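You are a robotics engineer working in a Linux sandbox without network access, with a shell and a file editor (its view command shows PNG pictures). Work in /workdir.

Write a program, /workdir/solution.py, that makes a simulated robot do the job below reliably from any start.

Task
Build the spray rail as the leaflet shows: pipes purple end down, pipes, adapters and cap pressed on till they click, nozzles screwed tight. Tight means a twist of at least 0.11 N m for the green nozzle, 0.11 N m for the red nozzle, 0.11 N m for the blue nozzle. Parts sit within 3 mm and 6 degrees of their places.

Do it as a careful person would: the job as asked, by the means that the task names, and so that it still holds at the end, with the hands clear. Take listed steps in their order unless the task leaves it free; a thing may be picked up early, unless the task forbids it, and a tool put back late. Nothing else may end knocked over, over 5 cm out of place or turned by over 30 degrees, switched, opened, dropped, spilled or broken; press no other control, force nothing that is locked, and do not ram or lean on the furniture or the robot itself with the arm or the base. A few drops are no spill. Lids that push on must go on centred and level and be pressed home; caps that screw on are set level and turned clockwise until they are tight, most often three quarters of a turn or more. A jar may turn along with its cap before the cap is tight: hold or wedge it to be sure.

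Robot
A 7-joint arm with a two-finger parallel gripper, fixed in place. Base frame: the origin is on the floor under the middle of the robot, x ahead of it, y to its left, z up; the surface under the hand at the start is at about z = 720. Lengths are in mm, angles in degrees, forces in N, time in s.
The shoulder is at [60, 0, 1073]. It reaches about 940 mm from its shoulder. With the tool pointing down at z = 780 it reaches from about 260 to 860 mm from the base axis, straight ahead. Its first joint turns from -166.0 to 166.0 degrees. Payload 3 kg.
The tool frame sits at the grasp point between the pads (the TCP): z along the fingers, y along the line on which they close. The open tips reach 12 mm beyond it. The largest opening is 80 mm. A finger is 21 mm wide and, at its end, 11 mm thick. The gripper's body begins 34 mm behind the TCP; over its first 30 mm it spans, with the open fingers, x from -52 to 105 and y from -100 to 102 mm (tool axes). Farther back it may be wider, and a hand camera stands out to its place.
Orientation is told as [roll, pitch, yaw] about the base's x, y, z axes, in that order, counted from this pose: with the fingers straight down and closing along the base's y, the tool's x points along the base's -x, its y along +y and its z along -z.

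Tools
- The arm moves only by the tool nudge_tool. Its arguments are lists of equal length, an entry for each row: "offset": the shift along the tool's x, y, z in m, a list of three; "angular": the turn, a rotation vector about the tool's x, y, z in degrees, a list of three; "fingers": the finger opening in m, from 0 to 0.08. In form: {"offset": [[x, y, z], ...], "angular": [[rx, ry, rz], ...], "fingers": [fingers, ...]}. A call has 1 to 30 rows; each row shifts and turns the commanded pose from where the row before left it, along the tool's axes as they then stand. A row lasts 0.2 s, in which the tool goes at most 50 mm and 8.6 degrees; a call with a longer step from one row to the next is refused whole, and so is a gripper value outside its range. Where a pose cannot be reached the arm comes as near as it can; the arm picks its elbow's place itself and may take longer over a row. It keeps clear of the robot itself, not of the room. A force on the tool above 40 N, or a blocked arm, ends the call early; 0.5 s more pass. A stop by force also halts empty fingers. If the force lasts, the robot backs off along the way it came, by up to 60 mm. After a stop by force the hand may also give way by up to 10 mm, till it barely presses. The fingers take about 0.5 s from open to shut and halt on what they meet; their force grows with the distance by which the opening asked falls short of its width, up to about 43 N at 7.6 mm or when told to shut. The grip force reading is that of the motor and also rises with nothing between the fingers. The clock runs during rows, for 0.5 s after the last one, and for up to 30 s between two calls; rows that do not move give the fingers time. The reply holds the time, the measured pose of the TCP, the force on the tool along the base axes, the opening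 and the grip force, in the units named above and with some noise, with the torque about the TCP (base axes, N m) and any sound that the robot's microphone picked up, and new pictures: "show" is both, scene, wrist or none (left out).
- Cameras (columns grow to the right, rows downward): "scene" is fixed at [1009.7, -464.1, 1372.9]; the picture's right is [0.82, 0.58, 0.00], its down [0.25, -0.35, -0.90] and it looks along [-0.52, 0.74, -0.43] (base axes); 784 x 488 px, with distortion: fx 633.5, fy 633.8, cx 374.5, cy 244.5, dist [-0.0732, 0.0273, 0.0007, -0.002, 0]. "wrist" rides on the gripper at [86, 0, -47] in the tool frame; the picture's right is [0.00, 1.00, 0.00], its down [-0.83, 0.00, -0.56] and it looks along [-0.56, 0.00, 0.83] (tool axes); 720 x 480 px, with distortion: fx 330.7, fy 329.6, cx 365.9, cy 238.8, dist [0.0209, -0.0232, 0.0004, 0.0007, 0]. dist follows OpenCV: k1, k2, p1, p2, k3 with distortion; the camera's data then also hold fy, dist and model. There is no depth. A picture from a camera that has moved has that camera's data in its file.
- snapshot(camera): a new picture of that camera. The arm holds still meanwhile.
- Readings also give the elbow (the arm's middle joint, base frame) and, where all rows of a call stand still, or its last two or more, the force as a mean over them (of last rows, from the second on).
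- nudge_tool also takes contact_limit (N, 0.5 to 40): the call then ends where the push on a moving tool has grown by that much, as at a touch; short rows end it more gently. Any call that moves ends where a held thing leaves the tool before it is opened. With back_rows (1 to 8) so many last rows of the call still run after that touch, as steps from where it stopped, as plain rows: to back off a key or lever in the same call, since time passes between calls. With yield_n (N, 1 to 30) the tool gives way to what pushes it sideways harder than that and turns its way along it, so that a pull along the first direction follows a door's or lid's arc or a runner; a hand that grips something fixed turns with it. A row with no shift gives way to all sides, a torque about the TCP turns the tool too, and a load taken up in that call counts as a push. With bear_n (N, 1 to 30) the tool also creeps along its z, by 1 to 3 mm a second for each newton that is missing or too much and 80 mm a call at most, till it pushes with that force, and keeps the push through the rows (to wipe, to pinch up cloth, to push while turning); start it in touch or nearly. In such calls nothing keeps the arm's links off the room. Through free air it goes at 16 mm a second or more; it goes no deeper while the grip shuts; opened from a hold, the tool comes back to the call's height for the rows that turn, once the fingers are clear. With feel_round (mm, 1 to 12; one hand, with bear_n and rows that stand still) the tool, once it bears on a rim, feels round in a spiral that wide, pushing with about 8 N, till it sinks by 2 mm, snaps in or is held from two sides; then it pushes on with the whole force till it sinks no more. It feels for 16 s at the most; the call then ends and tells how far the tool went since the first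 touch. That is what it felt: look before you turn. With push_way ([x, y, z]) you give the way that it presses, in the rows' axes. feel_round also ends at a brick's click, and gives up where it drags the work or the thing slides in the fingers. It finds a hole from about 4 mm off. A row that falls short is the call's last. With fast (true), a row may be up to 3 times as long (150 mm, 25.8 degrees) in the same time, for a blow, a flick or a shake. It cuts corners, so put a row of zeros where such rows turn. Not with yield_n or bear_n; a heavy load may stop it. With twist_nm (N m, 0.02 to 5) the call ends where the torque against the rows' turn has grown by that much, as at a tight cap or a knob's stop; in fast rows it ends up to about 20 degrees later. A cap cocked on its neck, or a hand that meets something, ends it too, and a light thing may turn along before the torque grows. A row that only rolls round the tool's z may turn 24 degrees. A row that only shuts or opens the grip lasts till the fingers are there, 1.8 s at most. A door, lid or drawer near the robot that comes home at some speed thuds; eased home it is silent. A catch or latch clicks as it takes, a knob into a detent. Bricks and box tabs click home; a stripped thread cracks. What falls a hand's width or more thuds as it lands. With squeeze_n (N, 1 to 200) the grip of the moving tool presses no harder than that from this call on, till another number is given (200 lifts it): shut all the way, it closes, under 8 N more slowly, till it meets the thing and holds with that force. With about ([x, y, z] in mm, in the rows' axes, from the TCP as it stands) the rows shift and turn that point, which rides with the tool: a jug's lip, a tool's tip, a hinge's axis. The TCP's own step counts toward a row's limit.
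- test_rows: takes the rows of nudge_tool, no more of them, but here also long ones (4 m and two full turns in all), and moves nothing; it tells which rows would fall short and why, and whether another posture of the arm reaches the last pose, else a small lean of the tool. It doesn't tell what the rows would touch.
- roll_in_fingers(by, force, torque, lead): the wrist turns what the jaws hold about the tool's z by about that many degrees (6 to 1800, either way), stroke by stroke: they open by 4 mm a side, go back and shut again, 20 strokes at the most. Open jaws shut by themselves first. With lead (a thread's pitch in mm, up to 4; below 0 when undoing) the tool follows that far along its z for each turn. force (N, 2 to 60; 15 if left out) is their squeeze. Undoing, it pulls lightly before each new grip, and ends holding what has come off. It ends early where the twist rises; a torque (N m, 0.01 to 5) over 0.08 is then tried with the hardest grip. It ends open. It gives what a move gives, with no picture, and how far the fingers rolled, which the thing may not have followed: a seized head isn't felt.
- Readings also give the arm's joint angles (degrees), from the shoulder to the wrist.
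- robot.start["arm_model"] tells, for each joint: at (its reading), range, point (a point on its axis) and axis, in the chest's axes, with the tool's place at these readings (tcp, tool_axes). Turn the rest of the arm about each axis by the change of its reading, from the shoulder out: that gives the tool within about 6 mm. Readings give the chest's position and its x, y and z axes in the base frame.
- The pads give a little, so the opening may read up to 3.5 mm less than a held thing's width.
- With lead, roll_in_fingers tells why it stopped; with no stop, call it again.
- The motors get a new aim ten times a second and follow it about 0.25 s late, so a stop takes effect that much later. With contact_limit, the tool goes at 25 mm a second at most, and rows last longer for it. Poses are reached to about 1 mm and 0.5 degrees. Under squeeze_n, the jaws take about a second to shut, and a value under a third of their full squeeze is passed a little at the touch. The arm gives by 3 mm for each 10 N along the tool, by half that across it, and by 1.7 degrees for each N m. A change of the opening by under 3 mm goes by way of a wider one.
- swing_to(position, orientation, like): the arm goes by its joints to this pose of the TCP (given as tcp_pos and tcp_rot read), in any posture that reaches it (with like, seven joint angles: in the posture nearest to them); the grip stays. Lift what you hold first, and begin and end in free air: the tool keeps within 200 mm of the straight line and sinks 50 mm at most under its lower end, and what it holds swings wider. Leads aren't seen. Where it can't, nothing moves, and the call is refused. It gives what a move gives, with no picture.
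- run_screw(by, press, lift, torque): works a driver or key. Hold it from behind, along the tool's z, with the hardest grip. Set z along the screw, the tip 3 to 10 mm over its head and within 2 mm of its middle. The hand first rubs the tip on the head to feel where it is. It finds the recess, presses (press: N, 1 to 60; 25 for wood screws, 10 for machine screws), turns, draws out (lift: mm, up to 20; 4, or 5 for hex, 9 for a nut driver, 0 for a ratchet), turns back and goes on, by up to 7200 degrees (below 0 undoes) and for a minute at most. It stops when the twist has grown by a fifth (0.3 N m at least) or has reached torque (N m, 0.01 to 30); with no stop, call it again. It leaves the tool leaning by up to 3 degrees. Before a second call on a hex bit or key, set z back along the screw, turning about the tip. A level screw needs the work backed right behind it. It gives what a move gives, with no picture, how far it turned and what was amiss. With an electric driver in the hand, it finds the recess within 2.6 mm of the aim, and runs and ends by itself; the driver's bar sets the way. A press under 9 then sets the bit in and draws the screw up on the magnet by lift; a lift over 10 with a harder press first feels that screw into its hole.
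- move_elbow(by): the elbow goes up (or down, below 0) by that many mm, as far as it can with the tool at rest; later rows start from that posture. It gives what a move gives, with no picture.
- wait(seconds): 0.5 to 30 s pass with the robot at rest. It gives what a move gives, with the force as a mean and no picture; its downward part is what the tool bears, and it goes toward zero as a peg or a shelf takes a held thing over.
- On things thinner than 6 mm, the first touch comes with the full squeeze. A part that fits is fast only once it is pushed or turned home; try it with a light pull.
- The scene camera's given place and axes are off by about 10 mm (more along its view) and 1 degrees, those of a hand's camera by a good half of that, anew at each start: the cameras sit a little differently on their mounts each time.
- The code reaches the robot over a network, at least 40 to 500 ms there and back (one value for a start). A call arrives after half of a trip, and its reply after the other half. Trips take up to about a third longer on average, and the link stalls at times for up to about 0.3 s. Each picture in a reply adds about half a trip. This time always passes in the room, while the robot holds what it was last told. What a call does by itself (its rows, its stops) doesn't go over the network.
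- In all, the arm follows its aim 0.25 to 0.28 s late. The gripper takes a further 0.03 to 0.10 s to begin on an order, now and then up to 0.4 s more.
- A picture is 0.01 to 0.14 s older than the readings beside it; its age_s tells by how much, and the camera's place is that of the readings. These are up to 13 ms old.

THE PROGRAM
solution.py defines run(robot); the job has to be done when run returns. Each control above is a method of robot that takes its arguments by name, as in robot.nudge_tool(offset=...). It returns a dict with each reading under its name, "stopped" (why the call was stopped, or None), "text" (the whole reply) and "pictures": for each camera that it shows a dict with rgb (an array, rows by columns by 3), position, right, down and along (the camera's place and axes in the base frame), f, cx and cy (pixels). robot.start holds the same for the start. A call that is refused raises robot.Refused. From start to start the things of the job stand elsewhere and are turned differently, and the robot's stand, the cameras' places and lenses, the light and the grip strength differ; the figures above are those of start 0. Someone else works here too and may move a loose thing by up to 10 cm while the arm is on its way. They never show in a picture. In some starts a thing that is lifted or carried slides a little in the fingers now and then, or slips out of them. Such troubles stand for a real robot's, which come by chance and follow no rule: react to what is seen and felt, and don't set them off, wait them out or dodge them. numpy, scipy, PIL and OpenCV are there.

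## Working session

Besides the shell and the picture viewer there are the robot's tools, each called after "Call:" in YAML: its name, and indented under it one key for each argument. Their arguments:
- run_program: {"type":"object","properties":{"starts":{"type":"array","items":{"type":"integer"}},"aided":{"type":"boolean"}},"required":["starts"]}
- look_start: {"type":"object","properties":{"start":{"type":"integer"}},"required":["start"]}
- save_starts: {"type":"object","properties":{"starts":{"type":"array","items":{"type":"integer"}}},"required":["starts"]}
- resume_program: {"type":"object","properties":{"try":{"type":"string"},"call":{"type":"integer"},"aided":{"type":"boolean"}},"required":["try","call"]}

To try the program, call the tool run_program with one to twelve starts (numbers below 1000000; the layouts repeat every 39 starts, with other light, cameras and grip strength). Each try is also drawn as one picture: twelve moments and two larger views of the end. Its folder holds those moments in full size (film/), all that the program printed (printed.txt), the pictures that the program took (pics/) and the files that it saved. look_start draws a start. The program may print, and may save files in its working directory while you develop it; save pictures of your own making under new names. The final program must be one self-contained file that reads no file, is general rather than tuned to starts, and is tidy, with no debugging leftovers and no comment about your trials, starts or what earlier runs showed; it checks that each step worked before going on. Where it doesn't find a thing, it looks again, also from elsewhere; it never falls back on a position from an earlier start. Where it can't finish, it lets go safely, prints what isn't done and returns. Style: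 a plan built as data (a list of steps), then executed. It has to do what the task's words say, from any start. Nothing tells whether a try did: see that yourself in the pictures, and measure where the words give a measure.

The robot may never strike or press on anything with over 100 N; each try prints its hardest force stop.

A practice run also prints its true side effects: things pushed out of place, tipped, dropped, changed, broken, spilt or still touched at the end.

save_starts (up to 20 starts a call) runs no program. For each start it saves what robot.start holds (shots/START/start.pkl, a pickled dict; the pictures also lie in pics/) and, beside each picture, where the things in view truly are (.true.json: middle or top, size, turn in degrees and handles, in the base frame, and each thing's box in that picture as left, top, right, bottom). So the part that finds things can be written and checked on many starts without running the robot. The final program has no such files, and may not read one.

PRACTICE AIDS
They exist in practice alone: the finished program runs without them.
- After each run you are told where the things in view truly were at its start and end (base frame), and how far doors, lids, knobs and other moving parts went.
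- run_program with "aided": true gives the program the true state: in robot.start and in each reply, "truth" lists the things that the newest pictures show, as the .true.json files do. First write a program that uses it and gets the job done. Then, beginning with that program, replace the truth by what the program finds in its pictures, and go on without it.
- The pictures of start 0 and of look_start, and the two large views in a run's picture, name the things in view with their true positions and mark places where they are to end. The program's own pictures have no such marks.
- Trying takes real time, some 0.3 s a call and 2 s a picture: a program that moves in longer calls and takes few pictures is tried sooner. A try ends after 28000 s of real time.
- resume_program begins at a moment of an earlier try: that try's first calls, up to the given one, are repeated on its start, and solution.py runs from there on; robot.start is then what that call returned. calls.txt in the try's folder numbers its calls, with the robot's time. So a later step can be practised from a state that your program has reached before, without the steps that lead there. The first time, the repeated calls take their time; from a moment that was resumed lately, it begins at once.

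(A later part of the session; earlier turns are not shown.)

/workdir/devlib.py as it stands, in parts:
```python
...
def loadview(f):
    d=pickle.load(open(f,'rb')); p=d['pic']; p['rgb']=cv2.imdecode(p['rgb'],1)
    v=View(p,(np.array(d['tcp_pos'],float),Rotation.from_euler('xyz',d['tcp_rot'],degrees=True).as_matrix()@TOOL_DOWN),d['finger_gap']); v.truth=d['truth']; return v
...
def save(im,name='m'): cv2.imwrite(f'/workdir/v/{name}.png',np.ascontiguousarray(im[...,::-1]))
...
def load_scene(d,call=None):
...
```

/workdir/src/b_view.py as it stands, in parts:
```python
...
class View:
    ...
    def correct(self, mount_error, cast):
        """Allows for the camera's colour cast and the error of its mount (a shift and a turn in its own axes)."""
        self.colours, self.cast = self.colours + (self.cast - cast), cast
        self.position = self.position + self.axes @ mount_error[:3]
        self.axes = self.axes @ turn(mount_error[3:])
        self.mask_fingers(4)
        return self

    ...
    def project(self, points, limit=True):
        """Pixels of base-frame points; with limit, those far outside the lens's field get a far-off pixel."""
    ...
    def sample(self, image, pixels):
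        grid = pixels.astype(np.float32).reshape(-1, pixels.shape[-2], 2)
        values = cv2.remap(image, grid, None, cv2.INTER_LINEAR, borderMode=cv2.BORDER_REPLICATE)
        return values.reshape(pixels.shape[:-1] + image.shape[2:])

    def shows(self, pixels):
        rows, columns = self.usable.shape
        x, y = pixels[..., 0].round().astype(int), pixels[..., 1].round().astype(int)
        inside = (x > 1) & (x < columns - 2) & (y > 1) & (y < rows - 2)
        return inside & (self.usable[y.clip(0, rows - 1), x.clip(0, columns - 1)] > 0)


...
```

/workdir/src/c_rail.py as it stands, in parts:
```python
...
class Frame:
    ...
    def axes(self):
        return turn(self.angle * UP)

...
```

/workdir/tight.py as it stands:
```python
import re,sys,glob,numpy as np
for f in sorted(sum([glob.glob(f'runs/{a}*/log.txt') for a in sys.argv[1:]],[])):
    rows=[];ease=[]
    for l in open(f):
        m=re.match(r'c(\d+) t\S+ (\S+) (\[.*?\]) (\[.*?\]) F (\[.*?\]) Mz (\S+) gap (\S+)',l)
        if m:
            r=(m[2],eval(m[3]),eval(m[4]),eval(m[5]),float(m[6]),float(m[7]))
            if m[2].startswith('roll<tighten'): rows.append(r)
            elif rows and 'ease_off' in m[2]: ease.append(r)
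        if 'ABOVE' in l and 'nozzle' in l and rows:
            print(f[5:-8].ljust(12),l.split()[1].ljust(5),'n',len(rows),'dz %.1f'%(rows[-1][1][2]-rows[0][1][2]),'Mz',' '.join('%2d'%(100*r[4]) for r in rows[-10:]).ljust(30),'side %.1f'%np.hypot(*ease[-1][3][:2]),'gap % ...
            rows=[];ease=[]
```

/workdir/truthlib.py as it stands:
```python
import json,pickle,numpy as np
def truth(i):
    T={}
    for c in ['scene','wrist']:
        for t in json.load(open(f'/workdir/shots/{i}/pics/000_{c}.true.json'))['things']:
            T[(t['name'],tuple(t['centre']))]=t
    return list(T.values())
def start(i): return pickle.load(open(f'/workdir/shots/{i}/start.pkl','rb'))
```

Call:
run_program:
  starts: [13,19,23,24,25,26,27,41]
  aided: true

```text
start 13: the program ran to its end; ended at 1388 s after 768 calls; force stops 0; side effects: none; picture: runs/031_start13/film.png
truly, at the start (base frame, mm): yellow screen middle [393.0, 287.0, 733.0], turned -95.0 degrees; yellow screen middle [408.0, 369.0, 733.0], turned 147.0 degrees; yellow screen middle [521.0, 444.0, 733.0], turned 166.0 degrees; long riser middle [256.0, 706.0, 792.0], turned -42.0 degrees; short riser middle [161.0, 695.0, 733.0], turned -148.0 degrees; medium riser middle [219.0, 409.0, 770.0], turned 146.0 degrees; stub pipe middle [51.0, 660.0, 746.0], turned -176.0 degrees; black adapter middle [579.0, 403.0, 741.0], turned -78.0 degrees; purple adapter middle [157.0, 393.0, 741.0], turned -53.0 degrees; grey adapter middle [117.0, 686.0, 741.0], turned -147.0 degrees; green nozzle middle [393.0, 212.0, 731.0], turned -158.0 degrees; red nozzle middle [211.0, 523.0, 731.0], turned 68.0 degrees; blue nozzle middle [326.0, 458.0, 731.0], turned 156.0 degrees; flush cap middle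 [622.0, 336.0, 733.0], turned -81.0 degrees
truly, at the end (base frame, mm): long riser middle [283.0, 587.0, 841.0], turned -52.0 degrees; short riser middle [346.0, 523.0, 816.0], turned -86.0 degrees; medium riser middle [410.0, 460.0, 828.0], turned 136.0 degrees; stub pipe middle [474.0, 396.0, 804.0], turned 135.0 degrees; black adapter middle [283.0, 587.0, 906.0], turned -132.0 degrees; purple adapter middle [346.0, 523.0, 856.0], turned -68.0 degrees; grey adapter middle [410.0, 460.0, 881.0], turned -97.0 degrees; green nozzle middle [283.0, 587.0, 928.0], turned -156.0 degrees; red nozzle middle [346.0, 523.0, 878.0], turned 88.0 degrees; blue nozzle middle [410.0, 460.0, 903.0], turned 172.0 degrees; flush cap middle [474.0, 396.0, 824.0], turned -11.0 degrees; screen board middle [523.0, 248.0, 729.0], turned -45.0 degrees; spray rail leaflet middle [591.0, 654.0, 853.0], turned -39.0 degrees
truly, parts that move: brown mailer left inner wall turns from 90 (shut) to 0 (open) degrees: 0 at the start, 0 to 0 on the way, 0 at the end
The spray rail is built.

start 19: the program ran to its end; ended at 1475 s after 830 calls; force stops 0; side effects: none; picture: runs/031_start19/film.png
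truly, at the start (base frame, mm): yellow screen middle [346.0, -356.0, 733.0], turned -90.0 degrees; yellow screen middle [376.0, -312.0, 733.0], turned -114.0 degrees; yellow screen middle [224.0, -419.0, 733.0], turned 2.0 degrees; long riser middle [806.0, -280.0, 792.0], turned -129.0 degrees; short riser middle [700.0, -78.0, 757.0], turned 91.0 degrees; medium riser middle [529.0, -112.0, 770.0], turned -79.0 degrees; stub pipe middle [628.0, -413.0, 746.0], turned -14.0 degrees; black adapter middle [559.0, -165.0, 741.0], turned -41.0 degrees; purple adapter middle [428.0, -133.0, 741.0], turned 121.0 degrees; grey adapter middle [700.0, -327.0, 741.0], turned -4.0 degrees; green nozzle middle [343.0, -466.0, 731.0], turned -41.0 degrees; red nozzle middle [282.0, -315.0, 731.0], turned 158.0 degrees; blue nozzle middle [449.0, -256.0, 731.0], turned -47.0 degrees; flush cap middle [323.0, -400.0, 733.0], turned 143.0 degrees
truly, at the end (base frame, mm): long riser middle [622.0, -318.0, 841.0], turned -94.0 degrees; short riser middle [559.0, -382.0, 816.0], turned 61.0 degrees; medium riser middle [495.0, -445.0, 828.0], turned -109.0 degrees; stub pipe middle [431.0, -509.0, 804.0], turned 36.0 degrees; black adapter middle [622.0, -318.0, 906.0], turned -66.0 degrees; purple adapter middle [559.0, -382.0, 856.0], turned 99.0 degrees; grey adapter middle [495.0, -445.0, 881.0], turned -176.0 degrees; green nozzle middle [622.0, -318.0, 928.0], turned -32.0 degrees; red nozzle middle [559.0, -382.0, 878.0], turned 140.0 degrees; blue nozzle middle [495.0, -445.0, 903.0], turned -86.0 degrees; flush cap middle [431.0, -509.0, 824.0], turned 173.0 degrees; spray rail leaflet middle [649.0, -595.0, 853.0], turned -133.0 degrees; screen board middle [283.0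, -559.0, 729.0], turned -135.0 degrees
truly, parts that move: brown mailer left inner wall turns from 90 (shut) to 0 (open) degrees: 0 at the start, 0 to 0 on the way, 0 at the end; brown mailer left wall top turns from 90 (shut) to 0 (open) degrees: 0 at the start, 0 to 0 on the way, 0 at the end
grey adapter: the arm was stopped on its way (stopped in row 4: the held thing left the tool; the commanded pose is now the measured one)
The spray rail is built.

start 23: the program ran to its end; ended at 1399 s after 736 calls; force stops 0; side effects: none; picture: runs/031_start23/film.png
truly, at the start (base frame, mm): yellow screen middle [479.0, 330.0, 733.0], turned -79.0 degrees; yellow screen middle [587.0, 233.0, 733.0], turned -79.0 degrees; long riser middle [330.0, 779.0, 792.0], turned -46.0 degrees; short riser middle [333.0, 542.0, 757.0], turned -19.0 degrees; medium riser middle [296.0, 608.0, 770.0], turned -86.0 degrees; stub pipe middle [195.0, 746.0, 746.0], turned 78.0 degrees; black adapter middle [349.0, 703.0, 741.0], turned -112.0 degrees; purple adapter middle [211.0, 567.0, 741.0], turned -59.0 degrees; grey adapter middle [390.0, 602.0, 741.0], turned 180.0 degrees; green nozzle middle [501.0, 489.0, 731.0], turned 79.0 degrees; red nozzle middle [397.0, 447.0, 731.0], turned 100.0 degrees; blue nozzle middle [567.0, 424.0, 731.0], turned 133.0 degrees; flush cap middle [721.0, 208.0, 733.0], turned 128.0 degrees
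truly, at the end (base frame, mm): long riser middle [424.0, 658.0, 841.0], turned -6.0 degrees; short riser middle [488.0, 594.0, 816.0], turned -9.0 degrees; medium riser middle [551.0, 530.0, 828.0], turned -106.0 degrees; stub pipe middle [615.0, 467.0, 804.0], turned 38.0 degrees; black adapter middle [424.0, 658.0, 906.0], turned 13.0 degrees; purple adapter middle [488.0, 594.0, 856.0], turned -83.0 degrees; grey adapter middle [551.0, 530.0, 881.0], turned -146.0 degrees; green nozzle middle [424.0, 658.0, 928.0], turned 106.0 degrees; red nozzle middle [488.0, 594.0, 878.0], turned 57.0 degrees; blue nozzle middle [551.0, 530.0, 903.0], turned 150.0 degrees; flush cap middle [615.0, 467.0, 824.0], turned -176.0 degrees; screen board middle [665.0, 318.0, 729.0], turned -45.0 degrees; spray rail leaflet middle [601.0, 775.0, 853.0], turned -41.0 degrees
truly, parts that move: brown mailer left inner wall turns from 90 (shut) to 0 (open) degrees: 0 at the start, 0 to 0 on the way, 0 at the end
The spray rail is built.

start 24: the program ran to its end; ended at 982 s after 680 calls; force stops 0; side effects: none; picture: runs/031_start24/film.png
truly, at the start (base frame, mm): yellow screen middle [464.0, 216.0, 733.0], turned 81.0 degrees; yellow screen middle [594.0, 254.0, 733.0], turned 2.0 degrees; yellow screen middle [583.0, 387.0, 733.0], turned 42.0 degrees; long riser middle [282.0, 656.0, 792.0], turned -40.0 degrees; short riser middle [149.0, 662.0, 757.0], turned 107.0 degrees; medium riser middle [166.0, 427.0, 770.0], turned 104.0 degrees; stub pipe middle [273.0, 395.0, 746.0], turned -129.0 degrees; black adapter middle [307.0, 470.0, 741.0], turned 155.0 degrees; purple adapter middle [280.0, 323.0, 741.0], turned 179.0 degrees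; grey adapter middle [477.0, 519.0, 741.0], turned 134.0 degrees; green nozzle middle [477.0, 277.0, 731.0], turned -117.0 degrees; red nozzle middle [396.0, 209.0, 731.0], turned -131.0 degrees; blue nozzle middle [193.0, 355.0, 731.0], turned 94.0 degrees; flush cap middle [712.0, 326.0, 733.0], turned 67.0 degrees; screen board middle [594.0, 177.0, 729.0], turned -45.0 degrees; blue tape spool middle [795.0, 11.0, 728.0], turned -45.0 degrees
truly, at the end (base frame, mm): long riser middle [354.0, 516.0, 841.0], turned -49.0 degrees; short riser middle [417.0, 453.0, 816.0], turned 77.0 degrees; medium riser middle [481.0, 389.0, 828.0], turned 74.0 degrees; stub pipe middle [544.0, 325.0, 804.0], turned -169.0 degrees; black adapter middle [354.0, 516.0, 906.0], turned -151.0 degrees; purple adapter middle [417.0, 453.0, 856.0], turned -176.0 degrees; grey adapter middle [481.0, 389.0, 881.0], turned -164.0 degrees; green nozzle middle [354.0, 516.0, 928.0], turned -77.0 degrees; red nozzle middle [417.0, 453.0, 878.0], turned -141.0 degrees; blue nozzle middle [481.0, 389.0, 903.0], turned 41.0 degrees; flush cap middle [544.0, 325.0, 824.0], turned 107.0 degrees; screen board middle [594.0, 177.0, 729.0], turned -45.0 degrees; spray rail leaflet middle [616.0, 638.0, 853.0], turned -55.0 degrees
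The spray rail is built.

start 25: the program ran to its end; ended at 1029 s after 694 calls; force stops 0; side effects: none; picture: runs/031_start25/film.png
truly, at the start (base frame, mm): yellow screen middle [491.0, 86.0, 733.0], turned 169.0 degrees; yellow screen middle [411.0, -1.0, 733.0], turned 108.0 degrees; yellow screen middle [498.0, -14.0, 733.0], turned -140.0 degrees; long riser middle [771.0, 425.0, 792.0], turned -102.0 degrees; short riser middle [456.0, 532.0, 757.0], turned 64.0 degrees; medium riser middle [508.0, 379.0, 770.0], turned -91.0 degrees; stub pipe middle [561.0, 100.0, 746.0], turned 64.0 degrees; black adapter middle [547.0, 231.0, 741.0], turned -115.0 degrees; purple adapter middle [574.0, 302.0, 741.0], turned 138.0 degrees; grey adapter middle [446.0, 160.0, 741.0], turned 29.0 degrees; green nozzle middle [465.0, 242.0, 731.0], turned 12.0 degrees; red nozzle middle [732.0, 209.0, 731.0], turned 162.0 degrees; blue nozzle middle [421.0, 307.0, 731.0], turned 17.0 degrees; flush cap middle [498.0, 295.0, 733.0], turned -94.0 degrees; screen board middle [595.0, -95.0, 729.0], turned -90.0 degrees
truly, at the end (base frame, mm): long riser middle [665.0, 315.0, 841.0], turned -62.0 degrees; short riser middle [665.0, 225.0, 816.0], turned 34.0 degrees; medium riser middle [665.0, 135.0, 828.0], turned -131.0 degrees; stub pipe middle [665.0, 45.0, 804.0], turned 84.0 degrees; black adapter middle [665.0, 315.0, 906.0], turned -88.0 degrees; purple adapter middle [665.0, 225.0, 856.0], turned 172.0 degrees; grey adapter middle [665.0, 135.0, 881.0], turned 15.0 degrees; green nozzle middle [665.0, 315.0, 928.0], turned -26.0 degrees; red nozzle middle [665.0, 225.0, 878.0], turned -170.0 degrees; blue nozzle middle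 [665.0, 135.0, 903.0], turned -42.0 degrees; flush cap middle [665.0, 45.0, 824.0], turned -104.0 degrees; spray rail leaflet middle [876.0, 110.0, 853.0], turned -90.0 degrees; screen board middle [595.0, -95.0, 729.0], turned -90.0 degrees
truly, parts that move: brown mailer left inner wall turns from 90 (shut) to 0 (open) degrees: 0 at the start, 0 to 0 on the way, 0 at the end
The spray rail is built.

start 26: the program ran to its end; ended at 1390 s after 767 calls; force stops 0; side effects: none; picture: runs/031_start26/film.png
truly, at the start (base frame, mm): yellow screen middle [479.0, 564.0, 733.0], turned 9.0 degrees; yellow screen middle [687.0, 202.0, 733.0], turned 127.0 degrees; yellow screen middle [366.0, 499.0, 733.0], turned 147.0 degrees; long riser middle [328.0, 717.0, 792.0], turned -48.0 degrees; short riser middle [83.0, 651.0, 757.0], turned -159.0 degrees; medium riser middle [223.0, 762.0, 770.0], turned -162.0 degrees; stub pipe middle [182.0, 712.0, 746.0], turned 58.0 degrees; black adapter middle [299.0, 454.0, 741.0], turned 167.0 degrees; purple adapter middle [357.0, 294.0, 741.0], turned 102.0 degrees; grey adapter middle [287.0, 547.0, 741.0], turned 7.0 degrees; green nozzle middle [644.0, 397.0, 731.0], turned -10.0 degrees; red nozzle middle [739.0, 369.0, 731.0], turned -126.0 degrees; blue nozzle middle [204.0, 474.0, 731.0], turned -120.0 degrees; flush cap middle [381.0, 379.0, 733.0], turned -36.0 degrees; peg board middle [256.0, 653.0, 733.0], turned -48.0 degrees
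truly, at the end (base frame, mm): long riser middle [353.0, 587.0, 841.0], turned -54.0 degrees; short riser middle [417.0, 523.0, 816.0], turned 171.0 degrees; medium riser middle [481.0, 460.0, 828.0], turned 166.0 degrees; stub pipe middle [544.0, 396.0, 804.0], turned -62.0 degrees; black adapter middle [353.0, 587.0, 906.0], turned 174.0 degrees; purple adapter middle [417.0, 523.0, 856.0], turned 120.0 degrees; grey adapter middle [481.0, 460.0, 881.0], turned 64.0 degrees; green nozzle middle [353.0, 587.0, 928.0], turned -107.0 degrees; red nozzle middle [417.0, 523.0, 878.0], turned -128.0 degrees; blue nozzle middle [481.0, 460.0, 903.0], turned -179.0 degrees; flush cap middle [544.0, 396.0, 824.0], turned -16.0 degrees; screen board middle [594.0, 248.0, 729.0], turned -45.0 degrees; spray rail leaflet middle [613.0, 678.0, 853.0], turned -44.0 degrees
truly, parts that move: brown mailer left inner wall turns from 90 (shut) to 0 (open) degrees: 0 at the start, 0 to 0 on the way, 0 at the end
purple adapter: something has been moved
The spray rail is built.

start 27: the program ran to its end; ended at 1175 s after 765 calls; force stops 0; side effects: none; picture: runs/031_start27/film.png
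truly, at the start (base frame, mm): yellow screen middle [406.0, 465.0, 733.0], turned -121.0 degrees; yellow screen middle [413.0, 326.0, 733.0], turned 69.0 degrees; yellow screen middle [527.0, 341.0, 733.0], turned 128.0 degrees; long riser middle [266.0, 697.0, 792.0], turned -45.0 degrees; short riser middle [337.0, 500.0, 757.0], turned 23.0 degrees; medium riser middle [127.0, 707.0, 770.0], turned 45.0 degrees; stub pipe middle [302.0, 460.0, 746.0], turned 104.0 degrees; black adapter middle [462.0, 288.0, 741.0], turned 35.0 degrees; purple adapter middle [341.0, 260.0, 741.0], turned -63.0 degrees; grey adapter middle [322.0, 372.0, 741.0], turned -32.0 degrees; green nozzle middle [460.0, 388.0, 731.0], turned -70.0 degrees; red nozzle middle [557.0, 313.0, 731.0], turned 153.0 degrees; blue nozzle middle [233.0, 510.0, 731.0], turned 9.0 degrees; flush cap middle [513.0, 151.0, 733.0], turned 141.0 degrees; peg board middle [198.0, 629.0, 733.0], turned -45.0 degrees
truly, at the end (base frame, mm): long riser middle [353.0, 587.0, 841.0], turned -55.0 degrees; short riser middle [417.0, 523.0, 816.0], turned 33.0 degrees; medium riser middle [481.0, 460.0, 828.0], turned 5.0 degrees; stub pipe middle [544.0, 396.0, 804.0], turned 94.0 degrees; black adapter middle [353.0, 587.0, 906.0], turned 56.0 degrees; purple adapter middle [417.0, 523.0, 856.0], turned -48.0 degrees; grey adapter middle [481.0, 460.0, 881.0], turned -46.0 degrees; green nozzle middle [353.0, 587.0, 928.0], turned 145.0 degrees; red nozzle middle [417.0, 523.0, 878.0], turned 112.0 degrees; blue nozzle middle [481.0, 460.0, 903.0], turned -47.0 degrees; flush cap middle [544.0, 396.0, 824.0], turned -169.0 degrees; screen board middle [594.0, 248.0, 729.0], turned -45.0 degrees;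 spray rail leaflet middle [593.0, 665.0, 853.0], turned -46.0 degrees
truly, parts that move: brown mailer left inner wall turns from 90 (shut) to 0 (open) degrees: 0 at the start, 0 to 0 on the way, 0 at the end
The spray rail is built.

start 41: the program ran to its end; ended at 1482 s after 813 calls; force stops 0; side effects: none; picture: runs/031_start41/film.png
truly, at the start (base frame, mm): yellow screen middle [821.0, -45.0, 733.0], turned 131.0 degrees; yellow screen middle [502.0, -158.0, 733.0], turned 159.0 degrees; yellow screen middle [808.0, 3.0, 733.0], turned -93.0 degrees; long riser middle [730.0, 281.0, 792.0], turned -87.0 degrees; short riser middle [579.0, 206.0, 733.0], turned -172.0 degrees; medium riser middle [515.0, 383.0, 770.0], turned 164.0 degrees; stub pipe middle [815.0, 227.0, 746.0], turned -101.0 degrees; black adapter middle [538.0, -108.0, 741.0], turned 70.0 degrees; purple adapter middle [520.0, 153.0, 741.0], turned -10.0 degrees; grey adapter middle [470.0, -60.0, 741.0], turned 68.0 degrees; green nozzle middle [644.0, -89.0, 731.0], turned 59.0 degrees; red nozzle middle [573.0, -31.0, 731.0], turned 25.0 degrees; blue nozzle middle [622.0, 109.0, 731.0], turned 5.0 degrees; flush cap middle [593.0, -100.0, 733.0], turned -96.0 degrees
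truly, at the end (base frame, mm): long riser middle [715.0, 115.0, 841.0], turned -107.0 degrees; short riser middle [715.0, 25.0, 816.0], turned -84.0 degrees; medium riser middle [715.0, -65.0, 828.0], turned 124.0 degrees; stub pipe middle [715.0, -155.0, 804.0], turned -42.0 degrees; black adapter middle [715.0, 115.0, 906.0], turned 105.0 degrees; purple adapter middle [715.0, 25.0, 856.0], turned -17.0 degrees; grey adapter middle [715.0, -65.0, 881.0], turned 63.0 degrees; green nozzle middle [715.0, 115.0, 928.0], turned 88.0 degrees; red nozzle middle [715.0, 25.0, 878.0], turned -5.0 degrees; blue nozzle middle [715.0, -65.0, 903.0], turned 2.0 degrees; flush cap middle [715.0, -155.0, 824.0], turned -57.0 degrees; screen board middle [645.0, -295.0, 729.0], turned -90.0 degrees; spray rail leaflet middle [979.0, 31.0, 853.0], turned -84.0 degrees
second screen: something has been moved
The spray rail is built.
```

```bash
cd /workdir; cat runs/02[89]*/log.txt runs/031*/log.txt | grep -o "heard[^'\"]*" | sed 's/[0-9.]\+/N/g' | sort | uniq -c | sort -rn | head; python tight.py 031 | awk '{print}' | cut -c1-130; grep -c "leant on" runs/031*/log.txt | tr '\n' ' '; ls v pics | head -40
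```

```text
    165 heard: snap
      3 heard: pop
      2 heard: thud
031_start13  red   n 7 dz 0.0 Mz  7 10 12 19  8 21 18           side 1.6 gap 23.7-23.7 tilt 0 err [0.5, 1.1, 0.3]
031_start13  blue  n 8 dz -0.1 Mz  8  8 10 10 18 18 16 19        side 0.7 gap 23.9-23.9 tilt 0 err [-0.2, -0.2, 0.3]
031_start13  green n 9 dz -0.1 Mz  9  8 11 12 17 16 17 14 14     side 0.2 gap 24.0-24.2 tilt 0 err [-0.4, -0.3, 0.3]
031_start19  red   n 17 dz -0.1 Mz 15 12 11 12  7 15 18 16 18 15  side 1.0 gap 23.7-24.3 tilt 0 err [-0.7, 0.7, 0.3]
031_start19  blue  n 8 dz -0.1 Mz  3 16 13 18 15 14 12 20        side 1.3 gap 24.2-24.2 tilt 0 err [-0.6, -0.6, 0.3]
031_start19  green n 8 dz -6.1 Mz 10  8 11 13 20 18 14  6        side 1.7 gap 23.6-24.1 tilt 0 err [0.2, 1.1, 0.3]
031_start23  red   n 12 dz -0.9 Mz  9 14  8 17 12 14 16 17 17 17  side 1.1 gap 24.0-24.0 tilt 0 err [-0.3, -0.1, 0.3]
031_start23  blue  n 11 dz -1.8 Mz 10 10 11 12  5 19 14 18 17 21  side 0.6 gap 23.7-23.8 tilt 0 err [1.5, 0.8, 0.3]
031_start23  green n 11 dz -0.7 Mz  3  9 10 13 12 19 17 13 16 19  side 1.1 gap 23.3-23.7 tilt 0 err [0.5, 1.2, 0.3]
031_start24  red   n 7 dz -0.4 Mz  9 11 11 13 20 19 19           side 0.5 gap 24.2-24.2 tilt 0 err [-0.1, -0.1, 0.3]
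031_start24  blue  n 9 dz -1.1 Mz  6  6 11 15 20 16 15 11 18     side 0.6 gap 23.6-23.8 tilt 0 err [0.3, 0.9, 0.3]
031_start24  green n 7 dz -0.3 Mz 11  9 18 13 17 20 16           side 1.7 gap 23.8-23.8 tilt 0 err [-1.1, 1.2, 0.3]
031_start25  red   n 10 dz 0.1 Mz 11 15 10 13 13 12 19 17 16 19  side 0.4 gap 23.8-23.9 tilt 0 err [0.0, -0.1, 0.3]
031_start25  blue  n 6 dz 0.0 Mz 13 13 17 16 18 15              side 0.1 gap 23.6-23.6 tilt 0 err [-0.2, 0.4, 0.3]
031_start25  green n 6 dz 0.0 Mz  5 11 13 17 15 23              side 0.3 gap 23.5-23.6 tilt 0 err [-0.0, 0.6, 0.3]
031_start26  red   n 9 dz -1.4 Mz 11 10  9  1 11 20 16 26 16     side 1.4 gap 23.7-24.1 tilt 0 err [-0.5, 0.2, 0.3]
031_start26  blue  n 7 dz -1.0 Mz 10  9 16 20 12 13 19           side 2.9 gap 23.8-24.1 tilt 0 err [-0.1, -0.1, 0.3]
031_start26  green n 5 dz -0.2 Mz 17  8 15 15 27                 side 1.1 gap 23.7-23.8 tilt 0 err [0.2, 0.9, 0.3]
031_start27  red   n 10 dz -2.3 Mz  4  8  7  9 12 13 15 13 19 16  side 0.8 gap 23.9-24.0 tilt 0 err [0.1, 0.6, 0.3]
031_start27  blue  n 6 dz -0.3 Mz  4 16 13 14 16 20              side 0.8 gap 23.9-23.9 tilt 0 err [-1.0, 0.3, 0.3]
031_start27  green n 10 dz -1.1 Mz  7 11 14 15 16 10 17 17 16 20  side 0.3 gap 23.5-24.2 tilt 0 err [-0.0, -0.5, 0.3]
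031_start41  red   n 8 dz -1.2 Mz 10 15 12 16 15 13 17 18        side 1.3 gap 23.9-24.1 tilt 0 err [0.4, -0.3, 0.3]
031_start41  blue  n 8 dz -0.2 Mz  8 10 11 11 18 15 17 18        side 1.2 gap 24.0-24.1 tilt 0 err [-0.2, 0.0, 0.3]
031_start41  green n 8 dz -0.1 Mz  8 10 10 15 12 19 20 16        side 0.8 gap 23.9-23.9 tilt 0 err [0.5, -0.3, 0.3]
runs/031_start13/log.txt:0 runs/031_start19/log.txt:0 runs/031_start23/log.txt:0 runs/031_start24/log.txt:0 runs/031_start25/log.txt:0 runs/031_start26/log.txt:0 runs/031_start27/log.txt:0 runs/031_start41/log.txt:0 pics:

v:
m.png
m2.png
```

```bash
cd /workdir; grep -n "heard: pop" runs/02[89]*/log.txt runs/031*/log.txt | cut -c1-220; echo; grep -A400 "STEP green" runs/031_start19/log.txt | grep "tighten" | tail -16 | sed 's/ J \[.*\] / /' | cut -c1-170; grep -v "^c" runs/031_start19/log.txt | grep -A12 "STEP green" | cut -c1-170
```

```text
runs/028_start1/log.txt:717:c628 t963.5 set_fingers<open<screw [319.1, 622.0, 931.8] [-0.5, 0.2, 1.7] F [0.4, -0.8, -0.3] Mz 0.0 gap 36.9 J [74, 31, -8, 96, 5, 54, 63] ['heard: pop']
runs/029_start22/log.txt:671:c591 t1182.9 set_fingers<open<screw [481.1, 530.4, 906.9] [0.1, 0.4, -14.1] F [-0.1, -0.1, -0.2] Mz 0.01 gap 36.9 J [61, 33, -12, 97, 8, 51, 60] ['heard: pop']
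runs/029_start22/log.txt:801:c714 t1417.0 set_fingers<open<screw [353.7, 657.8, 929.0] [0.0, -0.5, 12.2] F [0.1, -0.2, 0.7] Mz -0.02 gap 36.9 J [64, 39, 3, 83, -2, 58, 55] ['heard: pop']

c769 t1380.3 bear<tighten<screw [621.7, -317.1, 929.7] [0.1, 0.1, 125.7] F [-2.8, 1.3, 7.5] Mz -0.04 gap 24.2 
c770 t1381.9 bear<ramp_push<tighten [621.6, -317.2, 929.7] [0.0, 0.3, 125.7] F [-1.2, 1.9, 13.7] Mz 0.01 gap 24.2 
c771 t1383.6 bear<ramp_push<tighten [621.7, -317.2, 929.6] [0.0, 0.5, 125.7] F [-1.8, 1.2, 19.9] Mz -0.03 gap 24.2 
c772 t1385.3 bear<ramp_push<tighten [621.5, -317.1, 928.9] [-0.1, 0.8, 125.6] F [-0.8, 0.0, 23.2] Mz 0.0 gap 23.6 
c773 t1386.6 roll<tighten<screw [621.5, -317.1, 928.8] [-0.2, 0.7, 122.8] F [-0.9, -1.3, 23.2] Mz 0.1 gap 23.6 
c774 t1387.9 roll<tighten<screw [621.5, -317.1, 928.8] [-0.2, 0.8, 119.8] F [-1.5, 0.9, 24.1] Mz 0.08 gap 23.6 
c775 t1389.2 roll<tighten<screw [621.6, -317.1, 928.8] [-0.2, 0.7, 116.8] F [-0.5, 1.1, 23.2] Mz 0.11 gap 23.6 
c776 t1390.4 roll<tighten<screw [621.6, -317.1, 928.8] [-0.2, 0.6, 114.0] F [-0.9, 0.4, 23.7] Mz 0.13 gap 23.6 
c777 t1391.7 roll<tighten<screw [621.5, -316.9, 928.7] [-0.3, 0.7, 110.9] F [1.4, 0.1, 23.2] Mz 0.2 gap 23.6 
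c778 t1393.0 roll<tighten<screw [621.7, -317.0, 928.7] [-0.3, 0.6, 108.2] F [-1.1, -0.3, 23.4] Mz 0.18 gap 23.6 
c779 t1394.2 roll<tighten<screw [621.6, -316.8, 928.6] [-0.8, 0.5, 104.8] F [1.9, 0.3, 22.5] Mz 0.14 gap 23.6 
c780 t1395.5 roll<tighten<screw [621.6, -316.5, 922.7] [-0.2, 0.5, 102.1] F [1.7, -0.8, 13.7] Mz 0.06 gap 24.1 
== STEP green nozzle call 696 real 19:14:46
   PLAN green nozzle cpu 0.6 cost 7.0 grip [0.0, 0.0, 17.5] slant 0 easing 0 pick h-20 lean 0 open 41 place h10 lean 0 open 41
   snap 81
   CHECK True cap 0.51 noz 0.45
   snap 82
   CHECK True cap 0.53 noz 0.41
   GRIP green nozzle [-0.2, 0.0, 17.7] [0.0, -0.0, -100.0] TRUE [343.0, -466.0, 731.0] tilt 0 err [-0.4, -0.2, 0.7]
   snap 83
   HELD green nozzle [0.7, 0.0, 17.7] [-0.0, 0.0, -100.0] noz 0.38 noz 0.42 noz 0.42 noz 0.44 TRUE [624.0, -317.0, 980.0] tilt 0 err [-2.0, 0.2, 0.4]
   MATE [622.2, -316.9, 916.6] moved [0.8, 0.8] ada 0.28
   snap 84
   ABOVE green nozzle 2.7 noz 0.45 TRUE [621.0, -317.0, 933.0] tilt 2 err [1.2, 0.1, -4.7]
   snap 85
```

```bash
cd /workdir; cat > t1.py <<'E'
from devlib import *
d='031_start24'; sc,parts=load_scene(d,0); L=sc.bench.walls[3]
vs=[loadview(f'runs/{d}/v{n:03d}.pkl').correct(*sc.calibration) for n in range(2,12)]
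c=L.middle-L.axes[:,1]*60+L.axes[:,2]*200
a,b=np.meshgrid(np.arange(-225,225,0.35),np.arange(5,-300,-0.35))
P=c+a[...,None]*L.axes[:,0]+b[...,None]*L.axes[:,2]
sc_=[]
for v in vs:
    px=v.project(P[::20,::20]); sh=v.shows(px); sc_.append(sh.mean()*np.abs(np.diff(px[...,1],axis=0))[sh[1:]&sh[:-1]].mean() if sh.sum()>20 else 0)
v=vs[int(np.argmax(sc_))]; save(v.sample(v.rgb,v.project(P)))
E
rm -f v/m.png; python t1.py
```

```text
(no output)
```

View /workdir/v/m.png

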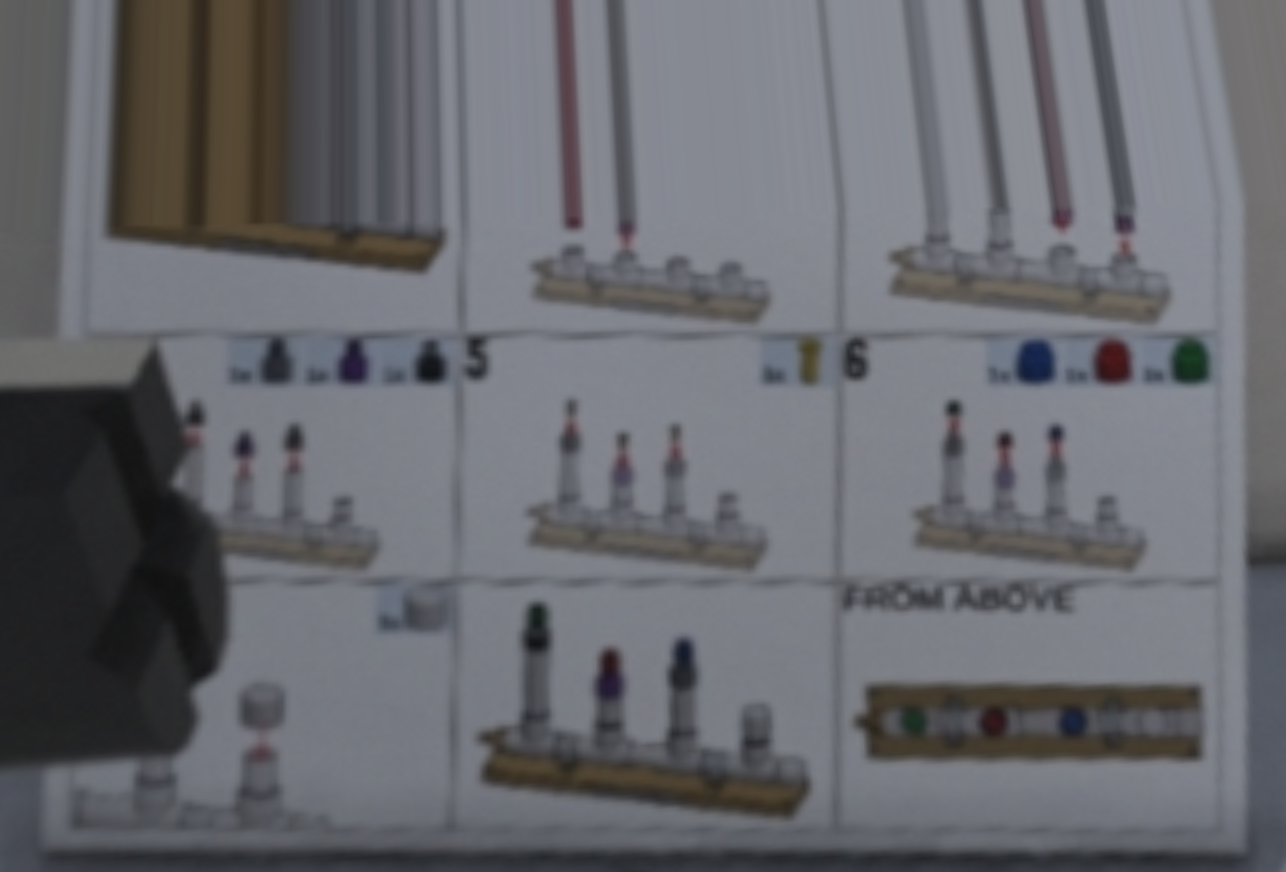

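```bash
cd /workdir; f() { sed 's/ J \[[-0-9, ]*\]//; s/the commanded pose.*//' | cut -c1-190; }; sed -n '712,722p' runs/028_start1/log.txt | f; grep -A90 "^c628" runs/028_start1/log.txt | grep "heard" | f; echo; sed -n '667,674p' runs/029_start22/log.txt | f;  grep -A200 "^c591" runs/029_start22/log.txt | grep "heard" | f
```

```text
c623 t955.1 roll<screw<execute [318.4, 622.2, 931.0] [0.1, 0.3, 113.1] F [0.1, -0.8, 0.2] Mz -0.02 gap 37.1 
c624 t956.8 roll<screw<execute [318.1, 622.1, 931.5] [-0.1, 0.0, -137.4] F [-0.7, 0.2, 0.4] Mz -0.02 gap 37.1 
c625 t957.5 move_freely<settle<grip_nozzle [317.7, 623.7, 933.6] [0.4, -0.2, -137.9] F [0.8, 0.4, 0.1] Mz -0.02 gap 37.1 
c626 t958.5 set_fingers<shut_on<grip_nozzle [317.6, 623.6, 933.3] [0.4, -0.2, -137.9] F [-0.2, -0.1, -1.0] Mz 0.0 gap 23.9 
c627 t962.1 roll<screw<execute [319.1, 622.1, 931.8] [-0.5, 0.2, 1.9] F [1.1, -2.1, 3.0] Mz 0.02 gap 23.8 
c628 t963.5 set_fingers<open<screw [319.1, 622.0, 931.8] [-0.5, 0.2, 1.7] F [0.4, -0.8, -0.3] Mz 0.0 gap 36.9 ['heard: pop']
c629 t965.1 roll<screw<execute [318.3, 622.9, 930.7] [0.0, 0.3, 113.4] F [-0.1, -0.8, 0.5] Mz 0.02 gap 36.9 
c630 t966.9 roll<screw<execute [319.1, 623.5, 930.2] [0.1, -0.3, -137.3] F [1.0, 0.8, -0.4] Mz -0.01 gap 36.9 
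c631 t967.7 move_freely<settle<grip_nozzle [316.3, 623.3, 931.9] [0.1, -0.3, -137.6] F [-0.3, 0.2, 0.2] Mz 0.01 gap 36.9 
c632 t968.5 move_freely<settle<grip_nozzle [317.6, 622.8, 933.0] [0.3, 0.2, -137.6] F [-0.3, -0.3, 0.4] Mz -0.02 gap 36.9 
c633 t969.5 set_fingers<shut_on<grip_nozzle [317.6, 622.5, 932.7] [-0.2, 0.3, -137.6] F [0.0, -0.7, 0.3] Mz -0.07 gap 24.0 ['heard: snap']
c628 t963.5 set_fingers<open<screw [319.1, 622.0, 931.8] [-0.5, 0.2, 1.7] F [0.4, -0.8, -0.3] Mz 0.0 gap 36.9 ['heard: pop']
c633 t969.5 set_fingers<shut_on<grip_nozzle [317.6, 622.5, 932.7] [-0.2, 0.3, -137.6] F [0.0, -0.7, 0.3] Mz -0.07 gap 24.0 ['heard: snap']
c711 t1081.2 bear<press<execute [509.1, 431.9, 831.6] [0.2, -0.1, 109.9] F [-5.8, -2.3, 12.7] Mz -0.02 gap 32.5 ['heard: snap']

c587 t1174.5 roll<screw<execute [480.6, 530.4, 905.5] [-0.1, 0.1, -153.3] F [0.0, -1.7, 1.2] Mz 0.0 gap 36.8 
c588 t1175.6 move_freely<settle<grip_nozzle [480.4, 530.3, 908.1] [-0.1, 0.0, -153.9] F [0.0, -0.6, -0.6] Mz -0.01 gap 36.8 
c589 t1177.0 set_fingers<shut_on<grip_nozzle [480.4, 530.3, 908.3] [-0.1, 0.0, -153.9] F [0.8, -0.8, 0.0] Mz 0.01 gap 23.9 
c590 t1180.9 roll<screw<execute [481.2, 530.4, 906.9] [0.1, 0.3, -14.0] F [0.7, -3.9, 2.4] Mz 0.02 gap 23.9 
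c591 t1182.9 set_fingers<open<screw [481.1, 530.4, 906.9] [0.1, 0.4, -14.1] F [-0.1, -0.1, -0.2] Mz 0.01 gap 36.9 ['heard: pop']
c592 t1184.8 roll<screw<execute [480.7, 531.0, 905.1] [0.4, -0.3, 97.1] F [-0.4, -0.4, -0.2] Mz 0.01 gap 36.9 
c593 t1186.7 roll<screw<execute [480.4, 530.4, 904.4] [-0.5, -0.2, -152.9] F [1.1, 0.7, -0.4] Mz -0.01 gap 36.9 
c594 t1187.9 move_freely<settle<grip_nozzle [480.5, 530.6, 907.4] [0.0, -0.2, -154.0] F [-0.6, -0.2, 0.2] Mz 0.0 gap 36.9 
c591 t1182.9 set_fingers<open<screw [481.1, 530.4, 906.9] [0.1, 0.4, -14.1] F [-0.1, -0.1, -0.2] Mz 0.01 gap 36.9 ['heard: pop']
c596 t1193.1 roll<screw<execute [480.7, 531.0, 906.3] [0.3, -0.6, -14.1] F [-1.2, -0.8, 3.8] Mz -0.01 gap 24.0 ['heard: snap']
c714 t1417.0 set_fingers<open<screw [353.7, 657.8, 929.0] [0.0, -0.5, 12.2] F [0.1, -0.2, 0.7] Mz -0.02 gap 36.9 ['heard: pop']
c720 t1426.5 bear<tighten<screw [353.2, 659.2, 928.9] [-0.5, 0.1, -139.4] F [-0.7, -2.0, 7.2] Mz 0.01 gap 24.0 ['heard: snap']
c773 t1517.4 bear<press<execute [544.3, 467.5, 830.3] [0.1, 0.0, 110.0] F [-5.6, -3.2, 12.3] Mz 0.0 gap 32.1 ['heard: snap']
```

```bash
cd /workdir; ls; cat build.sh; wc -l src/*.py dev.py solution.py; ls runs | tail -12
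```

```text
R.npy
V0.pkl
bench_like.py
build.sh
calib0.py
cam0.py
dev.py
devlib.py
dry.py
e1.py
exp_head.py
lib0.py
lib1.py
meas.py
p.prof
pics
runs
shots
sl
solution.py
src
start0
sub.py
t.py
t1.py
t2.py
t_rail.py
tight.py
truthlib.py
v
why.py
x.py
#!/bin/bash
# usage: build.sh [extra.py ...]   (dev build with logging)
cd /workdir; cat src/*.py dev.py "$@" > solution.py; python -c "import ast;ast.parse(open('solution.py').read())"
   102 src/a_base.py
   113 src/b_view.py
    80 src/c_rail.py
    64 src/d_calib.py
   117 src/e_shape.py
   140 src/f_fit.py
   135 src/g_bench.py
   121 src/h_parts.py
   153 src/j_plan.py
   163 src/k_arm.py
   208 src/l_scene.py
   214 src/m_hand.py
   341 src/n_work.py
   108 dev.py
  2059 solution.py
  4118 total
029_start21
029_start22
029_start6
030_start19
031_start13
031_start19
031_start23
031_start24
031_start25
031_start26
031_start27
031_start41
```

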